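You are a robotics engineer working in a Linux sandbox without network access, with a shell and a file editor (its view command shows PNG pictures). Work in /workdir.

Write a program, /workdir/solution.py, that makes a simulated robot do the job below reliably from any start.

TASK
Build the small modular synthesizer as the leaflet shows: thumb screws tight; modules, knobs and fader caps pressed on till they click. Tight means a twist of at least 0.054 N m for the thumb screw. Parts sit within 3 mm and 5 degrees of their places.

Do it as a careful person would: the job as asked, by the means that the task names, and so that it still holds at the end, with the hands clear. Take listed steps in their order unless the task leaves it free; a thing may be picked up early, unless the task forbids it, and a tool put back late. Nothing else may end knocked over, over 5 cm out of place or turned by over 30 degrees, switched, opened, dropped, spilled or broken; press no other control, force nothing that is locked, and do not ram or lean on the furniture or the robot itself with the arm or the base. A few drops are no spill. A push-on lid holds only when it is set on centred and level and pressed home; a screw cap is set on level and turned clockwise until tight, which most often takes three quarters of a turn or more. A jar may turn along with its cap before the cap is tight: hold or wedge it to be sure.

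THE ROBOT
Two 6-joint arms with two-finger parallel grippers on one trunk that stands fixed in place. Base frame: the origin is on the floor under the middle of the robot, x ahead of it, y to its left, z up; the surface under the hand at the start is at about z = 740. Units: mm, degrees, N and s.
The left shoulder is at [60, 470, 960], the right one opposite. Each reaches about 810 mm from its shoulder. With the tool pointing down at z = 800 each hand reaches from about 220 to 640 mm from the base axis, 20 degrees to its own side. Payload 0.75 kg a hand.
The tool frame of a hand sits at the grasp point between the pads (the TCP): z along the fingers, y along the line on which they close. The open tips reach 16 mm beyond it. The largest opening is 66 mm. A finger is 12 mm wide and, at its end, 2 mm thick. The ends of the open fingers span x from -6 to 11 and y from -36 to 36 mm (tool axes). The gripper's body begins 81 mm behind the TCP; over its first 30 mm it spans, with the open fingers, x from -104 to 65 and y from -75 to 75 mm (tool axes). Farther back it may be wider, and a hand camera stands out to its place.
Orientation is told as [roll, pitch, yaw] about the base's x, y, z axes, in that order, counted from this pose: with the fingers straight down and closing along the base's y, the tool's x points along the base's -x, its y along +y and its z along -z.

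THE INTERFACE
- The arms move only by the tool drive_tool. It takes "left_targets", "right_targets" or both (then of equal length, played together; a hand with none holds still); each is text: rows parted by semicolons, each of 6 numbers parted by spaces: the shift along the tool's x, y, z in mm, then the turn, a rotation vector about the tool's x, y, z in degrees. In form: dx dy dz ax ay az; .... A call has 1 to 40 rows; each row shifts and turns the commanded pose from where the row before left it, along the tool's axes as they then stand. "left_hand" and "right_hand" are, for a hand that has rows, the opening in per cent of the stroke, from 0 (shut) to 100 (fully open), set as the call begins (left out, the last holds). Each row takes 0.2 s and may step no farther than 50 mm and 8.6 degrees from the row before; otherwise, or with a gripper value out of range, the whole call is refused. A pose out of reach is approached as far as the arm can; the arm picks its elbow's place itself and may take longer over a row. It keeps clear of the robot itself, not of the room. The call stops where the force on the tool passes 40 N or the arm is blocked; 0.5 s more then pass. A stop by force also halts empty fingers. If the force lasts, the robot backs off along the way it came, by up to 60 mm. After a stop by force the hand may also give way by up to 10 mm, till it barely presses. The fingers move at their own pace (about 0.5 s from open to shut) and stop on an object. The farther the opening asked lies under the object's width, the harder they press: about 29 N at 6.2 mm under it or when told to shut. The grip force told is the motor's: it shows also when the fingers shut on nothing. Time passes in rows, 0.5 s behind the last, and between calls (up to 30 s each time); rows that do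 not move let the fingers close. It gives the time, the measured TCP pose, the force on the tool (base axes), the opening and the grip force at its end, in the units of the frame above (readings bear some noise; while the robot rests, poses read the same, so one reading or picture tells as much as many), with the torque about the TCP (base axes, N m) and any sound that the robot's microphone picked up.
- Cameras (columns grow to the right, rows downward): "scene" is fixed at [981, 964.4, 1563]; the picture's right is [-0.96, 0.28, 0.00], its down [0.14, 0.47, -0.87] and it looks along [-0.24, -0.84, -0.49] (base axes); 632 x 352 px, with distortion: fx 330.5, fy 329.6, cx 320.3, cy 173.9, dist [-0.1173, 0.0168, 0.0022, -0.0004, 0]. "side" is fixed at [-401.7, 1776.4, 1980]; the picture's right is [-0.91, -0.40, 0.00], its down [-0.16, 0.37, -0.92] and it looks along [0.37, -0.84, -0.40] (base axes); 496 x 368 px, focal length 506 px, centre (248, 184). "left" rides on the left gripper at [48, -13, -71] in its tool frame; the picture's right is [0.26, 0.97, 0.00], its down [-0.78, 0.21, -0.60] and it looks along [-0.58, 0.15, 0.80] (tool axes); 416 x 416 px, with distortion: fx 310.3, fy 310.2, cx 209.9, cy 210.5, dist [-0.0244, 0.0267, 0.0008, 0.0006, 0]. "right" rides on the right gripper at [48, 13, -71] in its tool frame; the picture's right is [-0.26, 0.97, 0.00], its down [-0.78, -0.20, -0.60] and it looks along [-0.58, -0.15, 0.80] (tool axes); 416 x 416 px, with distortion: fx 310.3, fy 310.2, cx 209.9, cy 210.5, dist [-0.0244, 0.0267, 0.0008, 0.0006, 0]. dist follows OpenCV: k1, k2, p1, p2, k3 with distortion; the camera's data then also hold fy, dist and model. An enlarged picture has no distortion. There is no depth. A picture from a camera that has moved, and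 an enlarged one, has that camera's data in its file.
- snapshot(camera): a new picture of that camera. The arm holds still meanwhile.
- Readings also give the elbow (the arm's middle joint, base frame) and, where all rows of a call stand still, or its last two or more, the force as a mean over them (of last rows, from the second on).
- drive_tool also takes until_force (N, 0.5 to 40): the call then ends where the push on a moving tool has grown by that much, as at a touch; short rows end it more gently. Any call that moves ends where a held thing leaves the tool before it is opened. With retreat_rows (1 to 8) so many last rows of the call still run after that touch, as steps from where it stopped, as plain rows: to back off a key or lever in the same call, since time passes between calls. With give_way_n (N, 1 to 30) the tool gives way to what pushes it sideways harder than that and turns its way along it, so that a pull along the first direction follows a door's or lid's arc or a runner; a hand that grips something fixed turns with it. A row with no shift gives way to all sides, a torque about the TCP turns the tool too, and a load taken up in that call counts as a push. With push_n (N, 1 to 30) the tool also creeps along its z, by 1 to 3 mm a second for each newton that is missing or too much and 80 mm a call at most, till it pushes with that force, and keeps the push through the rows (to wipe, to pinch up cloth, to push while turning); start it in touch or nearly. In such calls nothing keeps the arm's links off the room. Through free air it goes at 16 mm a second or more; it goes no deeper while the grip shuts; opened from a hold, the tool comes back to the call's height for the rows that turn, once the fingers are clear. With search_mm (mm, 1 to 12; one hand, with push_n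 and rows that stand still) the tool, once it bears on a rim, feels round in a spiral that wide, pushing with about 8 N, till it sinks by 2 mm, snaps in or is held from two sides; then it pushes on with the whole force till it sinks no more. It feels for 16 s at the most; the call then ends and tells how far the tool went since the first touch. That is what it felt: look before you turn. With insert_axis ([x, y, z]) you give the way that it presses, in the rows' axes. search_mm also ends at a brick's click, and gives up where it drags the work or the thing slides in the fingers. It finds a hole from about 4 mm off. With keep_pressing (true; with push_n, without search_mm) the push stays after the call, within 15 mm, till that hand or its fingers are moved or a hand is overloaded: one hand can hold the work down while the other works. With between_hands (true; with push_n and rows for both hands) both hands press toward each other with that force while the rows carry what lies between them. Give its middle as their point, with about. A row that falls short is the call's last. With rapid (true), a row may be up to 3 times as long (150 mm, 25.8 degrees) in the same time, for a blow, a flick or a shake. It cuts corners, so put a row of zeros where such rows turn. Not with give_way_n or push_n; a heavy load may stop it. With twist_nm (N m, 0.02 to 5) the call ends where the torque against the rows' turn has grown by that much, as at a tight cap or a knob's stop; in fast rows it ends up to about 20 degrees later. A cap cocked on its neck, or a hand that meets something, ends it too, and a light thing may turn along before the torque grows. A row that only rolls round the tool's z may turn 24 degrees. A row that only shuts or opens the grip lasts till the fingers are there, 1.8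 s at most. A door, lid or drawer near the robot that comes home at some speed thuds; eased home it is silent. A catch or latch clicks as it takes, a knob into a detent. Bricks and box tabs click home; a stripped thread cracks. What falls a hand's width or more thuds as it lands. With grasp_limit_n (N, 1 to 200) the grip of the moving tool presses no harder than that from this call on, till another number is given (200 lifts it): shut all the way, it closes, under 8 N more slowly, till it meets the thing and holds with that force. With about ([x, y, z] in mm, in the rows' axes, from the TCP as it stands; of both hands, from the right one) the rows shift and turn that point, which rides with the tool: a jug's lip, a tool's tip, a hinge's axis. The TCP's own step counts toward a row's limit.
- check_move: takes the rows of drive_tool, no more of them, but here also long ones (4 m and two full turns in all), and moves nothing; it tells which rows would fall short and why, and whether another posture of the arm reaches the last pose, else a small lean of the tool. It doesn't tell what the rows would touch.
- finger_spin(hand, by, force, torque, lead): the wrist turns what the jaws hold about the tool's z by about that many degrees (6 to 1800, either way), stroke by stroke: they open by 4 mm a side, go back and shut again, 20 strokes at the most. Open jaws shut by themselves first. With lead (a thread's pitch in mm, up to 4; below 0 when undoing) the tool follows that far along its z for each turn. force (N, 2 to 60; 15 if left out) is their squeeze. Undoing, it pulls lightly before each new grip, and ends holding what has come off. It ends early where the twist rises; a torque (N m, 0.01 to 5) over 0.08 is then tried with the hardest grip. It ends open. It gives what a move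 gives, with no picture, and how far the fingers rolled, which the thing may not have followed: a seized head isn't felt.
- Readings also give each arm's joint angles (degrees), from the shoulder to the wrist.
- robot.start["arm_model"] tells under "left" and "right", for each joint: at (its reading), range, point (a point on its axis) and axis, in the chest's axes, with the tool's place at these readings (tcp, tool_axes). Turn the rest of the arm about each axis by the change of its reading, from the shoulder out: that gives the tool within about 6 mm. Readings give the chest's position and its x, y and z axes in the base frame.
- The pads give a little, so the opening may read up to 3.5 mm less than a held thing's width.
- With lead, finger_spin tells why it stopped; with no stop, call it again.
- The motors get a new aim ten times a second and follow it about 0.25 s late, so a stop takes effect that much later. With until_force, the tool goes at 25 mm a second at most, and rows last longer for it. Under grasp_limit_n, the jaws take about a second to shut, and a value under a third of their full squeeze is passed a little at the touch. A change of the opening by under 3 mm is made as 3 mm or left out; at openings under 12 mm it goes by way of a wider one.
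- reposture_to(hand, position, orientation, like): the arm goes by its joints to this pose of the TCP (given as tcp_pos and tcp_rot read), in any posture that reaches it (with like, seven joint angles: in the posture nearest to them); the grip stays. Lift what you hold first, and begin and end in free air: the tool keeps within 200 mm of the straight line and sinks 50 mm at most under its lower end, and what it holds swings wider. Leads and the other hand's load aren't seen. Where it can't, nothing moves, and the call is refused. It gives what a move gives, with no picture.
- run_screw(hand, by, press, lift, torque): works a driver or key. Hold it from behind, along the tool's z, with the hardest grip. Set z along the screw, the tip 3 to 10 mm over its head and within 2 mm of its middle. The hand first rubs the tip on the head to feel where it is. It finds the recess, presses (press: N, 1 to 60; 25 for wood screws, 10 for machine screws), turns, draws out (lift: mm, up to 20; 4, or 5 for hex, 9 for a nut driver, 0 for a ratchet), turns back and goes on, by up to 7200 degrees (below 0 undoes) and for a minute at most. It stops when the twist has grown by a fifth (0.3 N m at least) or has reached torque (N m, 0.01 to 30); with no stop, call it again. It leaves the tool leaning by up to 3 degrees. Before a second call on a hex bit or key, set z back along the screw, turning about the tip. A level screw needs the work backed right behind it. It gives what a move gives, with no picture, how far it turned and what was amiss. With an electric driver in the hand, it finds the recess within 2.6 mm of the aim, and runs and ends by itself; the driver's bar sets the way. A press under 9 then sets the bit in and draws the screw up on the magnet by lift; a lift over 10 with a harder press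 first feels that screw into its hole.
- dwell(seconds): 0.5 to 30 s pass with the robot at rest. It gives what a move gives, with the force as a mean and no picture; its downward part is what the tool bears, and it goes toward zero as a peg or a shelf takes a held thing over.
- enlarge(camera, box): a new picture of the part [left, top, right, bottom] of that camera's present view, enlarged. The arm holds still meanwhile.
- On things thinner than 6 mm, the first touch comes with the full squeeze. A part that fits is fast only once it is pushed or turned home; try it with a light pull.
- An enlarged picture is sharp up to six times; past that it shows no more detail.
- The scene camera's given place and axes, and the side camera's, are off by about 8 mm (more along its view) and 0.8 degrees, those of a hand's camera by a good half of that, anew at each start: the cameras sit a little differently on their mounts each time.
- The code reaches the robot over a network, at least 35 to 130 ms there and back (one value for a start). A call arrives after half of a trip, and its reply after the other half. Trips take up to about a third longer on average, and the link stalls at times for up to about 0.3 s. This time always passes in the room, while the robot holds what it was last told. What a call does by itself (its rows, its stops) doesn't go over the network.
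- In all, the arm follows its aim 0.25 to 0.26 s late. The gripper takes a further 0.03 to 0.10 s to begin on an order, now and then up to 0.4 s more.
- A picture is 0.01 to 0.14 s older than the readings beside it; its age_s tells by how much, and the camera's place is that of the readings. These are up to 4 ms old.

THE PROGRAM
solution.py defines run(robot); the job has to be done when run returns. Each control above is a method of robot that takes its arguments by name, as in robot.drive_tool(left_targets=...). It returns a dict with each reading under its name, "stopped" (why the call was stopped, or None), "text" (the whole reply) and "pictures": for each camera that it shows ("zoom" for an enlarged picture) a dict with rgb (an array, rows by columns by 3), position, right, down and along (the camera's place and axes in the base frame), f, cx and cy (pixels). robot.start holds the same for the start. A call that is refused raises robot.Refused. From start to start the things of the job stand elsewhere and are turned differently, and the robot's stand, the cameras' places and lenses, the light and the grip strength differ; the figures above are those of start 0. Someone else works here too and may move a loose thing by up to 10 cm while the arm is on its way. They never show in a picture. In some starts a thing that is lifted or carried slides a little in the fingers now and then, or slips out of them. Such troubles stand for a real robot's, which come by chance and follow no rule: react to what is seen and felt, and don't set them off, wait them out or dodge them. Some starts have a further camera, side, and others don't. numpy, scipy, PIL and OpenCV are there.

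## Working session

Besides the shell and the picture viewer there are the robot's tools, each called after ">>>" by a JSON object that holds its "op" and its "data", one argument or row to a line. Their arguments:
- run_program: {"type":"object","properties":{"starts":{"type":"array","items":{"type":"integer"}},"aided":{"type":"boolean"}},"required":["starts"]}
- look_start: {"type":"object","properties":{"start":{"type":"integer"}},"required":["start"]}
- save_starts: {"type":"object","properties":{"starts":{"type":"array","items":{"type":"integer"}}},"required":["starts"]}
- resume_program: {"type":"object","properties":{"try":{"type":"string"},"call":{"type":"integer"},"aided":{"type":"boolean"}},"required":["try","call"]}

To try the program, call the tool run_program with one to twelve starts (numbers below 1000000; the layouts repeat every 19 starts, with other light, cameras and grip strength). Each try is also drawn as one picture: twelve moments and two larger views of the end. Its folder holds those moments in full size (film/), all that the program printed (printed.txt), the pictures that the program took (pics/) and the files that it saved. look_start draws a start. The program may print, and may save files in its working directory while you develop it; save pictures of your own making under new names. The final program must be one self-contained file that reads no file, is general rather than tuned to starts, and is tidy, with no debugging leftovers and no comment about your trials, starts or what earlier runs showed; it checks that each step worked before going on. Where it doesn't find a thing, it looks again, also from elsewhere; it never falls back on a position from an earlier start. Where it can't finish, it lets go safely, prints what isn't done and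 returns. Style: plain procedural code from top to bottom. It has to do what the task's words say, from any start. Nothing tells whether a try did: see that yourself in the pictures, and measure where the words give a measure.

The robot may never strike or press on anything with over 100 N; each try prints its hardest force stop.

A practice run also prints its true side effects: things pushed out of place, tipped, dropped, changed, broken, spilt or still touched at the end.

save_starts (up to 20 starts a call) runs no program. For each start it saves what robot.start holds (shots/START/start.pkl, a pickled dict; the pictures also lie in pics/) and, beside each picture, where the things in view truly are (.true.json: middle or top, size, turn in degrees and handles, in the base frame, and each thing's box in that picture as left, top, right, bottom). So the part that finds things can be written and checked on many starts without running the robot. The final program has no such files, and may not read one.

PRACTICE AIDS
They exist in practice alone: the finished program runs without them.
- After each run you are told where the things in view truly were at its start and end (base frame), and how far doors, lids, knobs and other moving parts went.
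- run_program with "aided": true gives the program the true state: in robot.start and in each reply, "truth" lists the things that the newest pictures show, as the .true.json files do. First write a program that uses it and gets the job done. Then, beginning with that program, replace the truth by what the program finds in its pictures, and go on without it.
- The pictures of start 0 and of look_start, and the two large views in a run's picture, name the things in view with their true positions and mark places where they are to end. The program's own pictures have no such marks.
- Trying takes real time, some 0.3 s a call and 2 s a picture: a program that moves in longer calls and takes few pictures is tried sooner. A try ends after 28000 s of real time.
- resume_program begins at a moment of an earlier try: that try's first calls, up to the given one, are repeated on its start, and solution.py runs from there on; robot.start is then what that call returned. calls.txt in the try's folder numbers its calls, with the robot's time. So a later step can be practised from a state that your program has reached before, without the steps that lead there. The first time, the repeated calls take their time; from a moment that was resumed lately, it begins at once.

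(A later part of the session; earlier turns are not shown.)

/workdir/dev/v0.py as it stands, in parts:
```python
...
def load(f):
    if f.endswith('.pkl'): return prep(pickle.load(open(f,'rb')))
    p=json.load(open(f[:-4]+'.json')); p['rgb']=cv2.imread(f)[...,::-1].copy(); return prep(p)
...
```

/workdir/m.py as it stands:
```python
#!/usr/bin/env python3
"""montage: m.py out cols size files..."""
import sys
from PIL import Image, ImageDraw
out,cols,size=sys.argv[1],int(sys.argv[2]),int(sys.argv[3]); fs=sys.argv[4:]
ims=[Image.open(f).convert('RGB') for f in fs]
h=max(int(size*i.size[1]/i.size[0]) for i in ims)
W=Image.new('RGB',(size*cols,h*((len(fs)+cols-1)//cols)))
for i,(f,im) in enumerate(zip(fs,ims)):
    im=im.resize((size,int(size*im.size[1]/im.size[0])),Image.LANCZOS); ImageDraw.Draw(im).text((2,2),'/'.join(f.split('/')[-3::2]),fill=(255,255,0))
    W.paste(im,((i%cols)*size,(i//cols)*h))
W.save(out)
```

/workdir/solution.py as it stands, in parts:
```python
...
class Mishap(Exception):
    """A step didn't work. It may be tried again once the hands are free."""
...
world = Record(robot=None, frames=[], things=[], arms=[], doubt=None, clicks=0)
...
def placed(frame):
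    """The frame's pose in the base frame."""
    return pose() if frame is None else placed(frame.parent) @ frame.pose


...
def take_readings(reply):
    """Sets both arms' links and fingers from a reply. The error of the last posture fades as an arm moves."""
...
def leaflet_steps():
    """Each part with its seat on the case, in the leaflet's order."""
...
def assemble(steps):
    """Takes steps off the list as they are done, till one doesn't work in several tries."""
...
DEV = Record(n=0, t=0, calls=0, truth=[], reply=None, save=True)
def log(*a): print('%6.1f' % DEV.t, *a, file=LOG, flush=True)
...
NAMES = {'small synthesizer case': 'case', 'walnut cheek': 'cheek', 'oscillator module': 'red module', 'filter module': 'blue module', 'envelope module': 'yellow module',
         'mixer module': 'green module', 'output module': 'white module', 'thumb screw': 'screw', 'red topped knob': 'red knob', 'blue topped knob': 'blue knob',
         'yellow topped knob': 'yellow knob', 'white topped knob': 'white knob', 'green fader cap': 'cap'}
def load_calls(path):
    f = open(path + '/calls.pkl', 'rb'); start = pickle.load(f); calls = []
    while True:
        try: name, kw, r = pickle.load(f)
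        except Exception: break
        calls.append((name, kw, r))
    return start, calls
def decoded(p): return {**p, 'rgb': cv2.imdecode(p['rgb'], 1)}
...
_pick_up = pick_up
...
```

```bash
cd /workdir && cat src/40_vision.py
```

```text
# ---------------------------------------------------------------- fitting the model to a picture

def view_of(arm, picture):
    """A picture without distortion, with what is needed to relate it to the model."""
    K = np.array([[picture['f'], 0, picture['cx'] - 0.5], [0, picture.get('fy', picture['f']), picture['cy'] - 0.5], [0, 0, 1]])
    rgb = np.ascontiguousarray(picture['rgb'])
    size = rgb.shape[1::-1]
    if 'dist' in picture:
        maps = cv2.initUndistortRectifyMap(K, np.array(picture['dist'], float), None, K, size, cv2.CV_32FC1)
        rgb = cv2.remap(rgb, *maps, cv2.INTER_CUBIC, borderMode=cv2.BORDER_REPLICATE)
    return Record(frame=arm.camera, camera=placed(arm.camera), focal=np.diag(K)[:2], middle=K[:2, 2], size=np.array(size),
                  rgb=cv2.GaussianBlur(rgb.astype(np.float32), (0, 0), 0.7),
                  fingers={finger.slot.start: inv(placed(arm.camera)) @ placed(finger) for one in world.arms for finger in one.fingers})


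def frozen(view):
    """The view with its camera's place taken as settled, so that it stays of use after the arm has moved."""
    return Record(**{**vars(view), 'frame': None})


def scene_of(things, view):
    """The things' solids, with the fingers where they were when the view was taken."""
    fingers = {slot: view.camera @ T for slot, T in view.fingers.items()}
    return scenery([(thing.shape, fingers.get(thing.slot.start, placed(thing))) for thing in things])


def project(view, points):
    local = (points - view.camera[:3, 3]) @ view.camera[:3, :3]
    return local[..., :2] / np.maximum(local[..., 2:], 1e-3) * view.focal + view.middle


def rays_of(view, pixels):
    return unit((pixels - view.middle) / view.focal @ view.camera[:3, :2].T + view.camera[:3, 2])


def in_picture(view, pixels, border=3):
    return np.all((pixels > border) & (pixels < view.size - 1 - border), -1)


def colours_at(image, pixels):
    """The image's values at a two-dimensional array of pixels."""
    return cv2.remap(image, pixels.astype(np.float32), None, cv2.INTER_LINEAR, borderMode=cv2.BORDER_REPLICATE)


def shaded(paint, facing):
    light = np.where(paint == PAINTS.index('finger'), 0.8, 0.58 + 0.42 * np.clip(facing[:, 2], -0.3, 1))
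    return PAINT_RGB[paint] * light[:, None]


def mirrors_table(scene, first, facing, rays):
    """Which rays meet the head of a screw on the bare table and are thrown down onto the wood."""
    shiny = np.isin(scene['paint'], [PAINTS.index('steel'), PAINTS.index('rail')])
    low_head = shiny & (scene['radius'] > 3) & (scene['centre'][:, 2] < TABLE_TOP + 12)
    return (first >= 0) & low_head[first] & (rays[..., 2] < 2 * np.sum(rays * facing, -1) * facing[..., 2])


def grid(xs, ys):
    return np.stack(np.meshgrid(xs, ys), -1)


def rendered(view, scene, pixels):
    """The distance, solid and normal that a scene has at each pixel."""
    rays = rays_of(view, pixels.reshape(-1, 2))
    parts = [cast(scene, view.camera[:3, 3], rays[k:k + 4000]) for k in range(0, len(rays), 4000)]
    return [np.concatenate(part).reshape(pixels.shape[:-1] + part[0].shape[1:]) for part in zip(*parts)]


def likeness(view):
    """For each paint and pixel, from 0 to 1, how well the paint explains the colour under the picture's light."""
    scene, seen = scene_of(known_things(), view), np.log(view.rgb + 12)
    pixels = grid(np.arange(4, view.size[0], 8), np.arange(4, view.size[1], 8))
    _, first, facing = rendered(view, scene, pixels)
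    paint = scene['paint'][first]
    lit = (first >= 0) & (facing[..., 2] > 0.8) & (PAINT_RGB[paint].max(-1) > 85)
    tints, tint = (colours_at(seen, pixels) - np.log(PAINT_RGB[paint] + 12))[lit], np.zeros(3)
    for width in (0.2, 0.15, 0.1, 0.07, 0.07):
        gaps = tints - tint
        weights = np.exp(-np.sum((gaps - 0.7 * gaps.mean(1, keepdims=True)) ** 2, 1) / (2 * width ** 2))
        tint += weights @ gaps / (weights.sum() + 0.01)
    view.tint = tint  # dev
    maps, grain = [], 0.035 + 2 / np.exp(seen.mean(-1))
    for name, rgb in PAINT.items():
        expected = np.minimum(np.log(np.add(rgb, 12)) + tint, np.log(267))
        gaps = seen - expected.astype(np.float32)
        light = gaps.mean(-1)
        hue = expected - expected.mean() - tint + tint.mean()
        along = (gaps - light[..., None]) @ unit(hue)
        across = np.sum((gaps - light[..., None]) ** 2, -1) - along ** 2
        low, high = SHADES.get(name, (-0.6, 0.2))
        misfit = across / grain ** 2 + (along / (grain + 0.25 * norm(hue))) ** 2 + ((light - np.clip(light, low, high)) / 0.15) ** 2
        maps.append(1 / (1 + misfit / 2))
    return np.array(maps, np.float32)


def looked_up(maps, paint, pixels, outside=0.0):
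    """The mean of the paints' maps over a set of pixels, for each set in a stack."""
    column, row = np.moveaxis(np.rint(pixels).astype(int), -1, 0)
    inside = (column >= 0) & (column < maps.shape[2]) & (row >= 0) & (row < maps.shape[1])
    return np.mean(np.where(inside, maps[paint, row * inside, column * inside], outside), -1)


def picture_shift(view):
    """The turn and shift that lay the model's picture on the real one, as a function of pixels."""
    things, maps = known_things(), likeness(view)
    scene, pixels = scene_of(things, view), grid(np.arange(0, view.size[0], 7), np.arange(0, view.size[1], 7))
    _, first, _ = rendered(view, scene, pixels)
    fingers = cv2.resize(np.uint8(scene['paint'][first] == PAINTS.index('finger')), tuple(view.size)) > 0
    maps[:, fingers] = 0.6
    scene = scene_of(known_things([view.frame.parent]), view)
    paint = scene['paint'][np.maximum(rendered(view, scene, pixels)[1], 0)]
    telling = cv2.dilate(np.uint8(paint != PAINTS.index('table')), np.ones((7, 7))) > 0
    best = np.zeros(3)

    def moved(points, moves):
        return (points - view.middle) @ about(2, moves[..., 2] / 5)[..., :2, :2] + view.middle + moves[..., None, :2]

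    for stride in (9, 3, 1) if telling.any() else ():
        moves = best + stride * np.array(list(itertools.product(range(-6, 7), range(-6, 7), range(-4, 5))))
        best = moves[np.argmax(looked_up(maps, paint[telling], moved(pixels[telling], moves), 0.6) - 1e-4 * norm(moves, axis=1))]
    return lambda points: moved(points, best) - points


def visible_edges(view, things, fitted):
    """The marks of the fitted things that should show in the view, with the colours on their two sides."""
    scene, eye, rows = scene_of(things, view), view.camera[:3, 3], []
    for owner, thing in enumerate(things):
        T, marks = placed(thing), thing.shape['marks'][:None if thing in fitted else 0]
        rows.append(np.c_[apply(T, marks[:, :3]), marks[:, 3:6] @ T[:3, :3].T, marks[:, 6:], np.full(len(marks), owner)])
    rows = np.concatenate(rows)
    across = np.cross(rows[:, 3:6], unit(rows[:, :3] - eye))
    rows[:, :3] += unit(across) * rows[:, 6:7]
    rows = rows[(norm(across, axis=1) > 0.2) & in_picture(view, project(view, rows[:, :3]))]
    point, direction, solid, owner = rows[:, :3], rows[:, 3:6], rows[:, 7].astype(int), rows[:, 9].astype(int)
    across, pixel = unit(np.cross(direction, point - eye)), project(view, point)
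    rays = unit(np.r_[point - 0.1 * across, point + 0.1 * across] - eye)
    depth, first, facing = cast(scene, eye, rays)
    colours = shaded(scene['paint'][first], facing)
    colours[mirrors_table(scene, first, facing, rays)] = PAINT['table']
    first, depth, colours = first.reshape(2, -1), depth.reshape(2, -1), colours.reshape(2, -1, 3)
    own = (scene['owner'][first] == owner) & (scene['index'][first] == solid)
    shows = (own.any(0) & (first.min(0) >= 0) & (depth.min(0) > norm(point - eye, axis=1) - 1.5)
             & (norm(np.log(colours[1] / colours[0]), axis=1) > 0.3))
    normal = unit(project(view, point + 0.1 * direction) - pixel)[:, ::-1] * [-1, 1]
    scale = 10 * np.sum((project(view, point + 0.1 * across) - pixel) * normal, 1)
    edges = dict(point=point, across=across, pixel=pixel, normal=normal * np.sign(scale)[:, None], scale=abs(scale),
                 behind=colours[0], beyond=colours[1], owner=owner, solid=solid, blur=rows[:, 8])
    return Record(**{name: values[shows] for name, values in edges.items()})


def find_edges(view, edges, reach):
    """For each mark, the offsets and strengths of up to three like edges within its reach, in pixels."""
    steps = np.arange(-int(reach.max()) - 2, int(reach.max()) + 3)
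    pixels = edges.pixel[:, None] + steps[:, None] * edges.normal[:, None]
    along = edges.normal[:, None, ::-1] * [-1.5, 1.5]
    profile = sum(colours_at(view.rgb, pixels + k * along) for k in (-1, 0, 1)) / 3
    change = np.log(edges.beyond / edges.behind)
    change = unit(change - 0.75 * change.mean(1, keepdims=True)) / unit(edges.behind + edges.beyond)
    slope = np.einsum('nsc,nc->ns', profile[:, 2:] - profile[:, :-2], change) / 2
    light = cv2.blur(norm(profile, axis=2), (9, 1), borderType=cv2.BORDER_REPLICATE)[:, 2:-2] + 25
    before, here, after = slope[:, :-2], slope[:, 1:-1], slope[:, 2:]
    strength = np.where((here > before) & (here >= after) & (abs(steps[2:-2]) <= reach[:, None]), here / light, 0)
    strength[strength < np.maximum(0.03, 0.35 * strength.max(1, keepdims=True))] = 0
    offset = steps[2:-2] + 0.5 * (before - after) / np.minimum(before - 2 * here + after, -1e-6) * (strength > 0)
    best = np.argsort(-strength, 1)[:, :3]
    return np.take_along_axis(offset, best, 1), np.take_along_axis(strength, best, 1)


def fit(view, fitted, widest=40, shift=None, things=None):
    """Updates all unknowns from the edges of the fitted things, and notes how many of each one's were found."""
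    saved, things = belief(), things or known_things()
    values, vectors = np.linalg.eigh(world.doubt)
    root = vectors[:, values > 1e-7] * np.sqrt(values[values > 1e-7])
    guess, edges = np.zeros(root.shape[1]), None
    for thing in fitted:
        thing.support = None
    for share in (3, 3, 3, 1.3, 0.5, 0) if shift else (3, 1.3, 0.5, 0):
        view.camera = placed(view.frame) if view.frame else view.camera
        edges = visible_edges(view, things, fitted)
        if len(edges.owner) < 6:
            return restore(saved)
        motion = np.c_[edges.across, np.cross(edges.point, edges.across)] * edges.scale[:, None]
        effect, camera = np.zeros((len(motion), len(guess))), twists(view.frame)
        for owner in np.unique(edges.owner):
            effect[edges.owner == owner] = motion[edges.owner == owner] @ ((twists(things[owner]) - camera) @ root)
        if shift:
            offset = np.sum(shift(edges.pixel) * edges.normal, 1)
            guess, shift = np.linalg.solve(100 * np.eye(len(guess)) + effect.T @ effect, effect.T @ offset), None
            restore(saved, root @ guess)
            continue
        noise = np.hypot(0.4, edges.blur * edges.scale)
        reach = np.clip(np.minimum(share * norm(effect, axis=1), share * widest / 3), 1.5 + 3 * noise, None)
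        offset, strength = find_edges(view, edges, reach)
        offset += (effect @ guess)[:, None]
        _, solid, marks = np.unique(1000 * edges.owner + edges.solid, return_inverse=True, return_counts=True)
        for narrowing in 0.6 * 0.65 ** np.arange(7):
            width = np.hypot(2 * noise, narrowing * reach)
            misses = offset - (effect @ guess)[:, None]
            best = np.arange(len(width)), np.argmax(np.sqrt(strength) / (1 + (misses / width[:, None]) ** 2) ** 2, 1)
            weight = (strength[best] > 0) * (2 / width / (1 + (misses[best] / width) ** 2)) ** 2 / (1 + marks[solid] / 20)
            information = np.eye(len(guess)) + (effect.T * weight) @ effect
            guess = np.linalg.solve(information, effect.T @ (weight * offset[best]))
        restore(saved, root @ guess)
    world.doubt = root @ np.linalg.solve(information, root.T)
    view.camera = placed(view.frame) if view.frame else view.camera
    found = (strength[best] > 0) & (abs(misses[best]) < 0.3 + 2 * noise)
    plainness = np.minimum(norm(np.log(edges.beyond / edges.behind), axis=1), 1)
    for owner in np.unique(edges.owner):
        things[owner].marks = plainness[edges.owner == owner].sum()
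        if things[owner].marks > 10:
            things[owner].support = np.average(found, weights=plainness * (edges.owner == owner))
    view.edges, view.found = edges, found  # dev
    return None


def landmarks():
    return [thing for thing in known_things() if thing.family != 'finger']


def poorly_seen(things, limit=0.5):
    return [thing for thing in things if thing.support is not None and thing.support < limit]


def observe(view):
    """Fits all known things. One that doesn't match may have been nudged; if not, it is left out and noted as missed."""
    saved, things = belief(), landmarks()
    fit(view, things)
    doubted, missing = poorly_seen(things), []
    for _ in range(2 if doubted else 0):
        restore(saved)
        for thing in doubted:
            if thing not in missing:
                loosen(thing, (2, 0.3, 2, 1, 6, 1) if is_held(thing) else np.minimum(leeway(thing, 3), (3, 3, 0.3, 0.5, 0.5, 3)))
        fit(view, [thing for thing in things if thing not in missing])
        missing = poorly_seen(doubted, 0.6)
        if not missing:
            break
    for thing in things:
        if thing.support is not None:
            thing.missed = thing.support < 0.38


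def refit(view, thing):
    """Tries whether a thing fits far better some mm away on its ground, or slid or swung between the fingers that hold it."""
    saved, T, marks, held = belief(), thing.pose, thing.marks, is_held(thing)
    doubt = (1.5, 0.3, 1.5, 1, 6, 1) if held else leeway(thing, 1.5) * [1, 1, 0.2, 0.2, 0.2, 1]
    starts = [shifted(T, a * X + b * (Z if held else Y)) for a, b in itertools.product(range(-10, 11, 5), repeat=2)]
    starts += [pose(about(1, swing), PADS) @ shifted(T, -PADS) for swing in (-50, -35, -20, 20, 35, 50) if held]
    fits = [(max(thing.support + 0.2, 0.6), False, saved)]
    for start in starts:
        restore(saved)
        put(thing, placed(thing.parent) @ start, doubt, thing.parent)
        fit(view, [thing])
        fits.append(((thing.support or 0) * min(thing.marks / (0.8 * marks), 1) - norm((thing.pose - T)[:3, 3]) / 200, True, belief()))
    _, better, best = max(fits, key=lambda one: one[0])
    restore(best)
    thing.missed &= not better
    log('REFIT', thing.name, better, round(_, 2), step_between(T, thing.pose))  # dev
```

```bash
cd /workdir && ls runs/048_start165/*.jpg | sed -n '1,3p' >/dev/null; python3 m.py /tmp/a.png 2 780 runs/048_start165/f178.jpg $(ls runs/048_start165/f*.jpg | sort -V | awk -F'f' '{n=$NF+0; if (n>178) print}' | sed -n '1p;4p;5p'); grep -a -E "fits cheek" runs/048_start165/log.txt | grep -a -E "\[2[0-9][0-9]\. " | cut -c1-170 | head -12; sed -n '/^PAINT/,/^SHADES/p' src/10_geometry.py src/20_parts.py | head -24
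```

```text
 561.3 fits cheek s0.30 a0.42 [208. -31. 742.] tilt 94 hz -1 hx 139 | s0.43 a0.07 [279.  -5. 768.] tilt 1 hz 59 hx 0
 716.7 fits cheek s0.20 a0.05 [188. 648. 810.] tilt 89 hz 62 hx 152 | s0.12 a-0.03 [210. 616. 755.] tilt 87 hz 128 hx 173
 729.6 fits cheek s0.13 a0.29 [211. -29. 748.] tilt 90 hz 0 hx 107 | s0.48 a-0.00 [280.  -5. 768.] tilt 0 hz 28 hx 0
 875.6 fits cheek s0.17 a0.01 [208. 645. 822.] tilt 85 hz 63 hx 154 | s0.07 a-0.02 [213. 614. 748.] tilt 90 hz 128 hx -45
 888.4 fits cheek s0.32 a0.35 [208. -48. 741.] tilt 95 hz -0 hx 161 | s0.86 a0.08 [278.  -1. 763.] tilt 1 hz 63 hx -0
1025.3 fits cheek s0.09 a0.09 [177. 604. 748.] tilt 90 hz 10 hx -79 | s0.16 a-0.04 [211. 625. 773.] tilt 5 hz -40 hx 126
1032.5 fits cheek s0.28 a-0.01 [271. 609. 817.] tilt 89 hz -95 hx -4 | s0.11 a-0.09 [278. 602. 748.] tilt 90 hz 126 hx -14
1043.2 fits cheek s0.13 a0.33 [211. -30. 748.] tilt 90 hz -0 hx 123 | s0.10 a0.27 [198. -54. 748.] tilt 90 hz 159 hx -139
1194.9 fits cheek s0.18 a0.33 [210. -29. 745.] tilt 90 hz -3 hx 87 | s0.82 a0.07 [278.  -1. 764.] tilt 0 hz 90 hx 0
1339.4 fits cheek s0.15 a0.32 [211. -30. 748.] tilt 90 hz 0 hx -22 | s0.83 a0.08 [278.  -1. 764.] tilt 0 hz 86 hx 0
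1484.8 fits cheek s0.11 a-0.00 [242. 622. 748.] tilt 90 hz 11 hx -104 | s0.14 a-0.05 [250. 631. 769.] tilt 4 hz 35 hx 2
1498.8 fits cheek s0.15 a0.30 [211. -31. 748.] tilt 90 hz -0 hx 83 | s0.87 a0.08 [278.  -1. 763.] tilt 1 hz 66 hx 0
PAINT = {
    'table': (160, 136, 100), 'board': (86, 93, 100), 'walnut': (89, 69, 59), 'beech': (150, 130, 98),
    'black': (45, 47, 49), 'hole': (25, 25, 25), 'rail': (178, 184, 187), 'steel': (150, 150, 146),
    'pcb': (52, 80, 63), 'holder': (92, 98, 104), 'finger': (44, 43, 42), 'mirror': (62, 63, 56),
    'red': (148, 67, 62), 'blue': (72, 96, 138), 'yellow': (184, 162, 70), 'green': (64, 108, 74),
    'white': (182, 183, 174), 'paper': (150, 150, 145),
}
SHADES = {  # how much darker or lighter than that a paint may look, as a logarithm
PAINTS = list(PAINT)
PAINT_RGB = np.array(list(PAINT.values()), float)
BLOCK_FACES = [(0, 1, 3, 2), (4, 6, 7, 5), (0, 4, 5, 1), (2, 3, 7, 6), (0, 2, 6, 4), (1, 5, 7, 3)]
BLOCK_EDGES = [(a, a | bit) for a in range(8) for bit in (1, 2, 4) if not a & bit]


def box(paint, xs, ys, zs, blur=0.15):
    """A block. blur tells, in mm, how well a picture's edges follow its own; None: not at all."""
    corners = np.array(list(itertools.product(sorted(xs), sorted(ys), sorted(zs))), float)
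    return {'paint': paint, 'corners': corners, 'radius': 0, 'blur': blur}


def rod(paint, x, y, radius, zs, blur=0.15):
    return {**box(paint, span(x, 2 * radius), span(y, 2 * radius), zs, blur), 'radius': radius}
```

View /tmp/a.png

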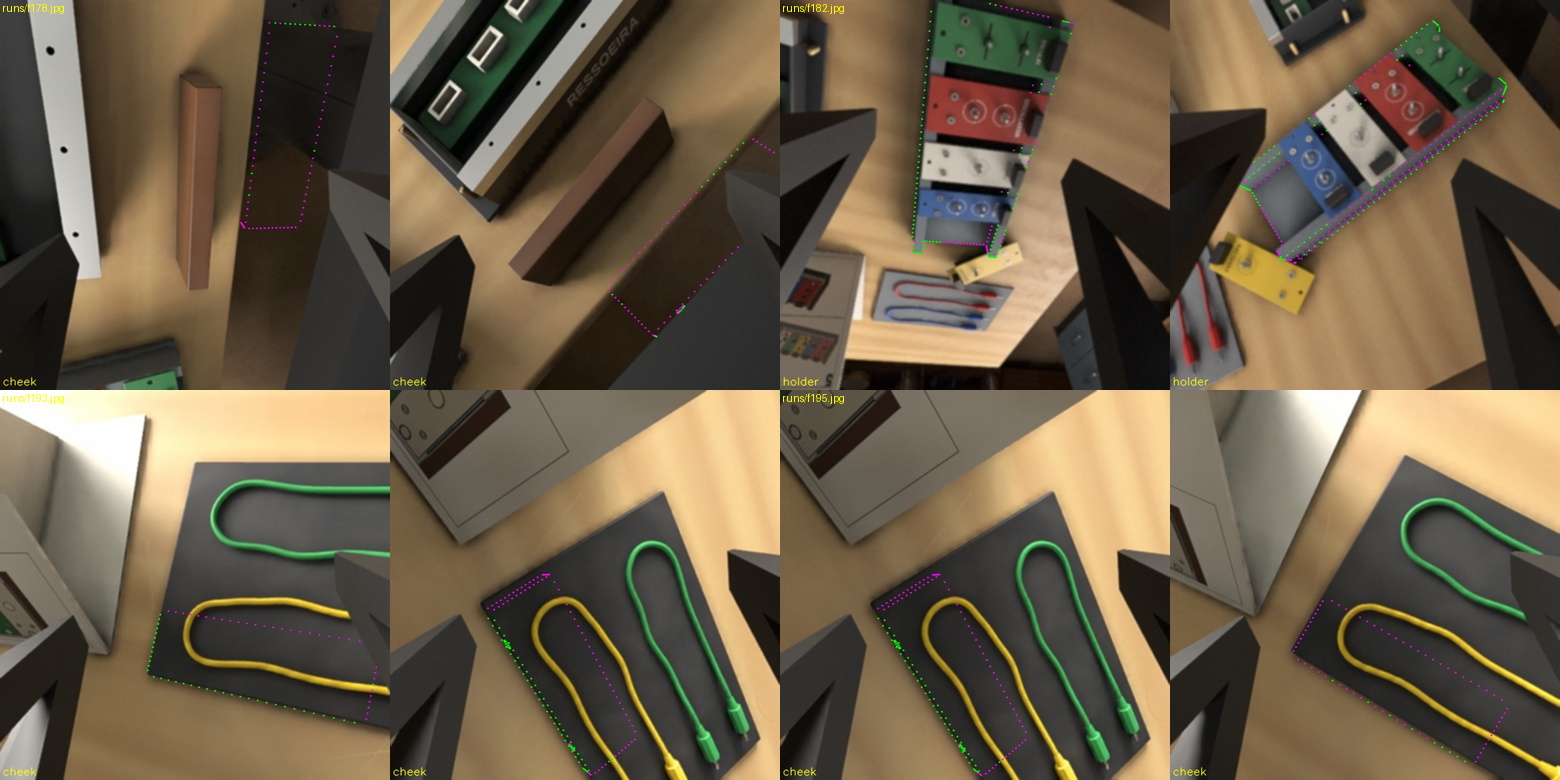

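```bash
cd /workdir
mkdir -p dev/lost && cat > dev/harvest.py <<'EOF'
"""harvest.py RUN...: replays the steps of the large parts and saves each look for a lost one, with the truth"""
import os,sys,pickle,re
os.environ['DEVLOG']='/dev/null'; os.environ['OMP_NUM_THREADS']='1'
NAME=sys.argv[1]; RUN='/workdir/runs/'+NAME; os.makedirs('/tmp/rp',exist_ok=True); os.chdir('/tmp/rp')
exec(open(RUN+'/solution.py').read())
text=open(RUN+'/log.txt',errors='ignore').read(); START,CALLS=load_calls(RUN)
key=list(START['left_tcp_pos']); 
class Stop(BaseException): pass
class Replay:
    Refused=KeyError
    def __init__(s,i): s.start,s.i=START,i
    def __getattr__(s,name):
        def call(**kw):
            if s.i>=len(CALLS): raise Stop
            n,k,r=CALLS[s.i]; s.i+=1
            if n!=name: print('diverged',s.i); raise Stop
            for t in r.get('truth') or (): DEV.seen.append((s.i,t))
            return {**r,'pictures':{c:decoded(p) for c,p in r['pictures'].items()}}
        return call
DEV.save=False; checkpoint=lambda tag:0; DEV.seen=[]
drops=[float(l.split()[0]) for l in text.split('\n') if ' DROP ' in l]
def pick_up(thing,carry):
    done=_pick_up(thing,carry); i=world.robot.i
    if done:
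        for j in range(i,i+4):
            if j+1<len(CALLS) and CALLS[j][0]=='drive_tool' and any(abs((CALLS[j-1][2].get('time') or DEV.t)-d)<0.06 for d in drops) and CALLS[j][1].get(carry.arm.name+'_hand',0)>0:
                for _ in range(j-i+2):
                    take_readings(world.robot.drive_tool())
                carry.arm.aim=carry.arm.links.angles
                raise Mishap('dropped')
    return done
_look,_examine=look,examine
def look(*a,**k):
    v=_look(*a,**k); DEV.views.append(v); return v
def examine(arm,thing,T,plainly=False):
    before,DEV.views=DEV.views,[]; i=world.robot.i
    ok=_examine(arm,thing,T,plainly)
    if thing.family in ('cheek','module'):
        DEV.count+=1; robot,world.robot=world.robot,None; was=thing.known; thing.known=False
        truth=[t for j,t in DEV.seen if j>i and NAMES.get(t['name'])==thing.name]
        slim=lambda v: Record(**{**{k:x for k,x in vars(v).items() if k not in ('edges','found')},'rgb':v.rgb.astype(np.float16)})
        pickle.dump(dict(world=world,thing=thing,T=T,views=[slim(v) for v in DEV.views],wide=[slim(v) for v in before[-1:]],ok=ok,pose=placed(thing),truth=truth),open('/workdir/dev/lost/%s_%04d.pkl'%(NAME[-3:],i),'wb'))
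        world.robot=robot; thing.known=was; DEV.fails=0 if ok else DEV.fails+1; DEV.views=[]
        print(NAME,i,thing.name,ok,placed(thing)[:3,3].round(),[(t['centre'],t['tilt']) for t in truth[-1:]],flush=True)
        if DEV.fails>5: raise Stop
    return ok
for k in range(7):
    tag='s%d'%k if k else 'survey'; m=re.search(r'CHECKPOINT %s call (\d+)'%tag,text)
    if not m: break
    part=text[m.end():].split('CHECKPOINT')[0]
    if 'slipped' not in part and 'dropped' not in part: continue
    w,DEV.n=pickle.load(open(RUN+'/cp_%s.pkl'%tag,'rb')); vars(world).update(vars(w)); world.robot=Replay(int(m[1])); DEV.count=DEV.fails=0; DEV.views=[]
    try: assemble(leaflet_steps()[k:k+1])
    except Stop: pass
EOF
(printf '%s\n' 165 171 172 177 178 188 186 181 175 184 161 | xargs -P2 -I{} sh -c 'python3 dev/harvest.py 048_start{} > /tmp/hv_{}.txt 2>&1' &) ; n=$(grep -a -n "couldn't be grasped" runs/048_start186/log.txt | head -1 | cut -d: -f1); tail -n +$((n-45)) runs/048_start186/log.txt | grep -a -E "fits|DRAG|DROP" | head -12 | cut -c1-200; grep -a -E "plan white knob|work pose" runs/048_start164/log.txt | cut -c1-220
```

```text
2060.1 DROP screw [ 524.4 -293.5  843.8] yaw -35.1 tilt 71.5
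2072.2 fits screw s0.08 a-0.65 [ 523. -297.  845.] tilt 90 hz 142 hx 139 | s0.17 a-0.72 [ 523. -294.  845.] tilt 70 hz -150 hx -40
2084.5 fits screw s0.28 a0.33 [ 737. -330.  746.] tilt 90 hz 68 hx -110 | s0.09 a0.30 [ 734. -331.  746.] tilt 178 hz 98 hx 180
2091.7 fits screw s0.68 a0.16 [ 469. -224.  747.] tilt 92 hz -63 hx 116 | s0.40 a0.12 [ 467. -223.  746.] tilt 177 hz -21 hx -180
2096.7 fits screw s0.68 a0.19 [ 469. -224.  747.] tilt 92 hz -63 hx 112 | s0.46 a0.08 [ 469. -221.  744.] tilt 176 hz -56 hx 176
2116.8 DRAG screw [ 468.3 -222.6  746.7] yaw -54.4 tilt 89.0 [11.59  5.89  0.  ] [ -3.04  -0.82 -12.6 ] [-3.7 -2.2  8. ]
2133.5 fits screw s0.40 a0.13 [ 465. -222.  746.] tilt 180 hz 154 hx -180 | s0.00 a0.16 [ 468. -224.  747.] tilt 91 hz -63 hx 116
2143.1 fits screw s0.43 a0.13 [ 466. -222.  747.] tilt 165 hz 33 hx -177 | s0.00 a0.16 [ 468. -223.  747.] tilt 91 hz -63 hx 122
2150.1 fits screw s0.32 a0.27 [ 697. -113.  745.] tilt 86 hz -81 hx -93 | s0.40 a0.22 [ 700. -119.  743.] tilt 167 hz 6 hx 178
2160.7 fits screw s0.22 a0.23 [ 694. -166.  746.] tilt 86 hz 83 hx 92 | s0.38 a0.18 [ 694. -168.  746.] tilt 175 hz 176 hx -178
2174.5 fits screw s0.54 a0.13 [ 429. -177.  793.] tilt 92 hz 71 hx -111 | s0.47 a0.13 [ 431. -195.  792.] tilt 170 hz 17 hx -178
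2187.1 fits screw s0.00 a0.04 [553. 116. 745.] tilt 180 hz 0 hx 180 | s0.00 a0.03 [553. 116. 745.] tilt 90 hz 0 hx 0
 463.0 work pose 1.6125136071886303 1.5846769287505316 [336. 115. 740.] -90.0
 756.9 work pose 5.4812971812540185 1.8996687320277148 [336.  25. 740.] -82.0
1937.4 plan white knob [ 240.6 -135.6  748.7] yaw -179.3 tilt 90.0 cost 7.8 checks 162 r [ 241. -136.  749.] lean 25/-15 op 4 > r [ 535. -420.  749.] lean 20/0 op 13 > r [ 535. -420.  749.] lean 50/0 op 13 > r [ 535. -42
1967.4 plan white knob [ 526.7 -424.3  748.7] yaw 174.6 tilt 90.0 cost 4.2 checks 18 r [ 527. -424.  749.] lean 50/-1 op 7 > r [ 535. -420.  748.] lean 40/0 op 13 > r [ 535. -420.  748.] lean 0/0 op 13 > r [330. -73. 796
1999.8 plan white knob [ 537.3 -418.9  748. ] yaw -105.4 tilt 0.0 cost 0.0 checks 2 r [ 537. -419.  748.] lean 0/0 op 13 > r [330. -73. 796.] lean 0/-0 op 13
```

```bash
cd /workdir && wc -l src/* && ls dev dev/lost 2>/dev/null | head -100 && ps aux | grep harvest | head
```

```text
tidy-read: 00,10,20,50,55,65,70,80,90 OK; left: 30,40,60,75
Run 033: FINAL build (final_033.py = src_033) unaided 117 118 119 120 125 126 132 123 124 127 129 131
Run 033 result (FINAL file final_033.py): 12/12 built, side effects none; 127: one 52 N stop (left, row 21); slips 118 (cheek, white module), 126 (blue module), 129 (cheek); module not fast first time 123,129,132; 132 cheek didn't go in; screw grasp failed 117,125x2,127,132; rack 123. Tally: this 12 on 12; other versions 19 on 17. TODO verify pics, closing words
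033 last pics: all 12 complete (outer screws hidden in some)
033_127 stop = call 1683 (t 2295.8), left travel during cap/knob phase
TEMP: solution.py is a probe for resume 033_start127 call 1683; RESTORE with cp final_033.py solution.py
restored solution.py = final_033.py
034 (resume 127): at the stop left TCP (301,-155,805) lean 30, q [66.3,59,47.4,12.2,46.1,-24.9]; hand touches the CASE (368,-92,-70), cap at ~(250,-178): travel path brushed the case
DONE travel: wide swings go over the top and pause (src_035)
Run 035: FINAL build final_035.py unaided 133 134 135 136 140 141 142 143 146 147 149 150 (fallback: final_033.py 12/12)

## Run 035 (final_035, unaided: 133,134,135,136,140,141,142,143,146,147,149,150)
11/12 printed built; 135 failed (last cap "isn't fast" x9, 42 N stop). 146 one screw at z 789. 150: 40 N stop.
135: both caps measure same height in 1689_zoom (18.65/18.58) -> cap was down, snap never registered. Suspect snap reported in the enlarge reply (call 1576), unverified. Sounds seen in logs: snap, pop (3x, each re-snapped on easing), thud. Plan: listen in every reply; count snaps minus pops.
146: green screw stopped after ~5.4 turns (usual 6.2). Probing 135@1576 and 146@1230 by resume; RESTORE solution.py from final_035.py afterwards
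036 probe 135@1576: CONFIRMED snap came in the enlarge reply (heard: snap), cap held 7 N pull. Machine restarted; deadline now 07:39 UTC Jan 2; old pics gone
037 probe 146@1230: green module z 784, screw z 789 still turned 24 deg at ~0.07 Nm -> count 146 as NOT tight (run 035 = 11/12 physically: 135 ok, 146 doubtful)
038 probe: 146's green module was tilted 2 deg and UNLATCHED (snap came when screw forced), screw jammed 0.8 turn early -> 146 = real failure. Guess: long edge rides on yellow's edge. Fix plan: hear in all replies, count snaps-pops, check module flush, screw needs >=5.9 turns.
    18 src/00_head.py
   202 src/10_geometry.py
    80 src/20_parts.py
   137 src/30_frames.py
   259 src/40_vision.py
   178 src/50_motion.py
   132 src/55_paths.py
   149 src/60_find.py
   289 src/65_survey.py
   134 src/70_plan.py
    51 src/75_case.py
   328 src/80_hands.py
   205 src/90_job.py
  2162 total
dev:
ba.pkl
ba.py
band.py
base0.py
cal.py
cams.pkl
cmp.py
devlib.py
dry.py
e1.py
e2.py
e3.py
e4.py
e5.py
e6.py
e7.py
elib.py
f1.py
f2.py
f3.py
f4.py
ff.py
fing.pkl
fing.py
full.py
gaps.py
harvest.py
layouts.py
lg
lint.py
lost
off.py
pecks.py
perr.py
plot.py
rack.py
replay.py
res.py
reseat.py
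ride.py
seg
seval.py
sfit.py
show.py
sset.py
stress.py
sub.py
sview.py
t1.py
t134.pkl
t134b.py
t2.py
t2x.py
t3.py
t4.py
tim.py
top.py
upto.py
v0.py
x0.py

dev/lost:
165_0349.pkl
165_0367.pkl
165_0373.pkl
165_0385.pkl
165_0422.pkl
165_0432.pkl
171_0255.pkl
171_0278.pkl
171_0284.pkl
171_0290.pkl
171_0298.pkl
171_0308.pkl
171_0335.pkl
172_0205.pkl
177_0237.pkl
177_0289.pkl
agent     7684  0.0  0.0   3660  2404 ?        S    21:28   0:00 xargs -P2 -I{} sh -c python3 dev/harvest.py 048_start{} > /tmp/hv_{}.txt 2>&1
agent     7708  0.0  0.1   5260  4188 ?        S    21:28   0:00 sh -c python3 dev/harvest.py 048_start172 > /tmp/hv_172.txt 2>&1
agent     7711  0.0  0.1   5260  4200 ?        S    21:28   0:00 sh -c python3 dev/harvest.py 048_start177 > /tmp/hv_177.txt 2>&1
agent     7728  0.0  0.0   4320  2680 ?        S    21:28   0:00 grep harvest
```

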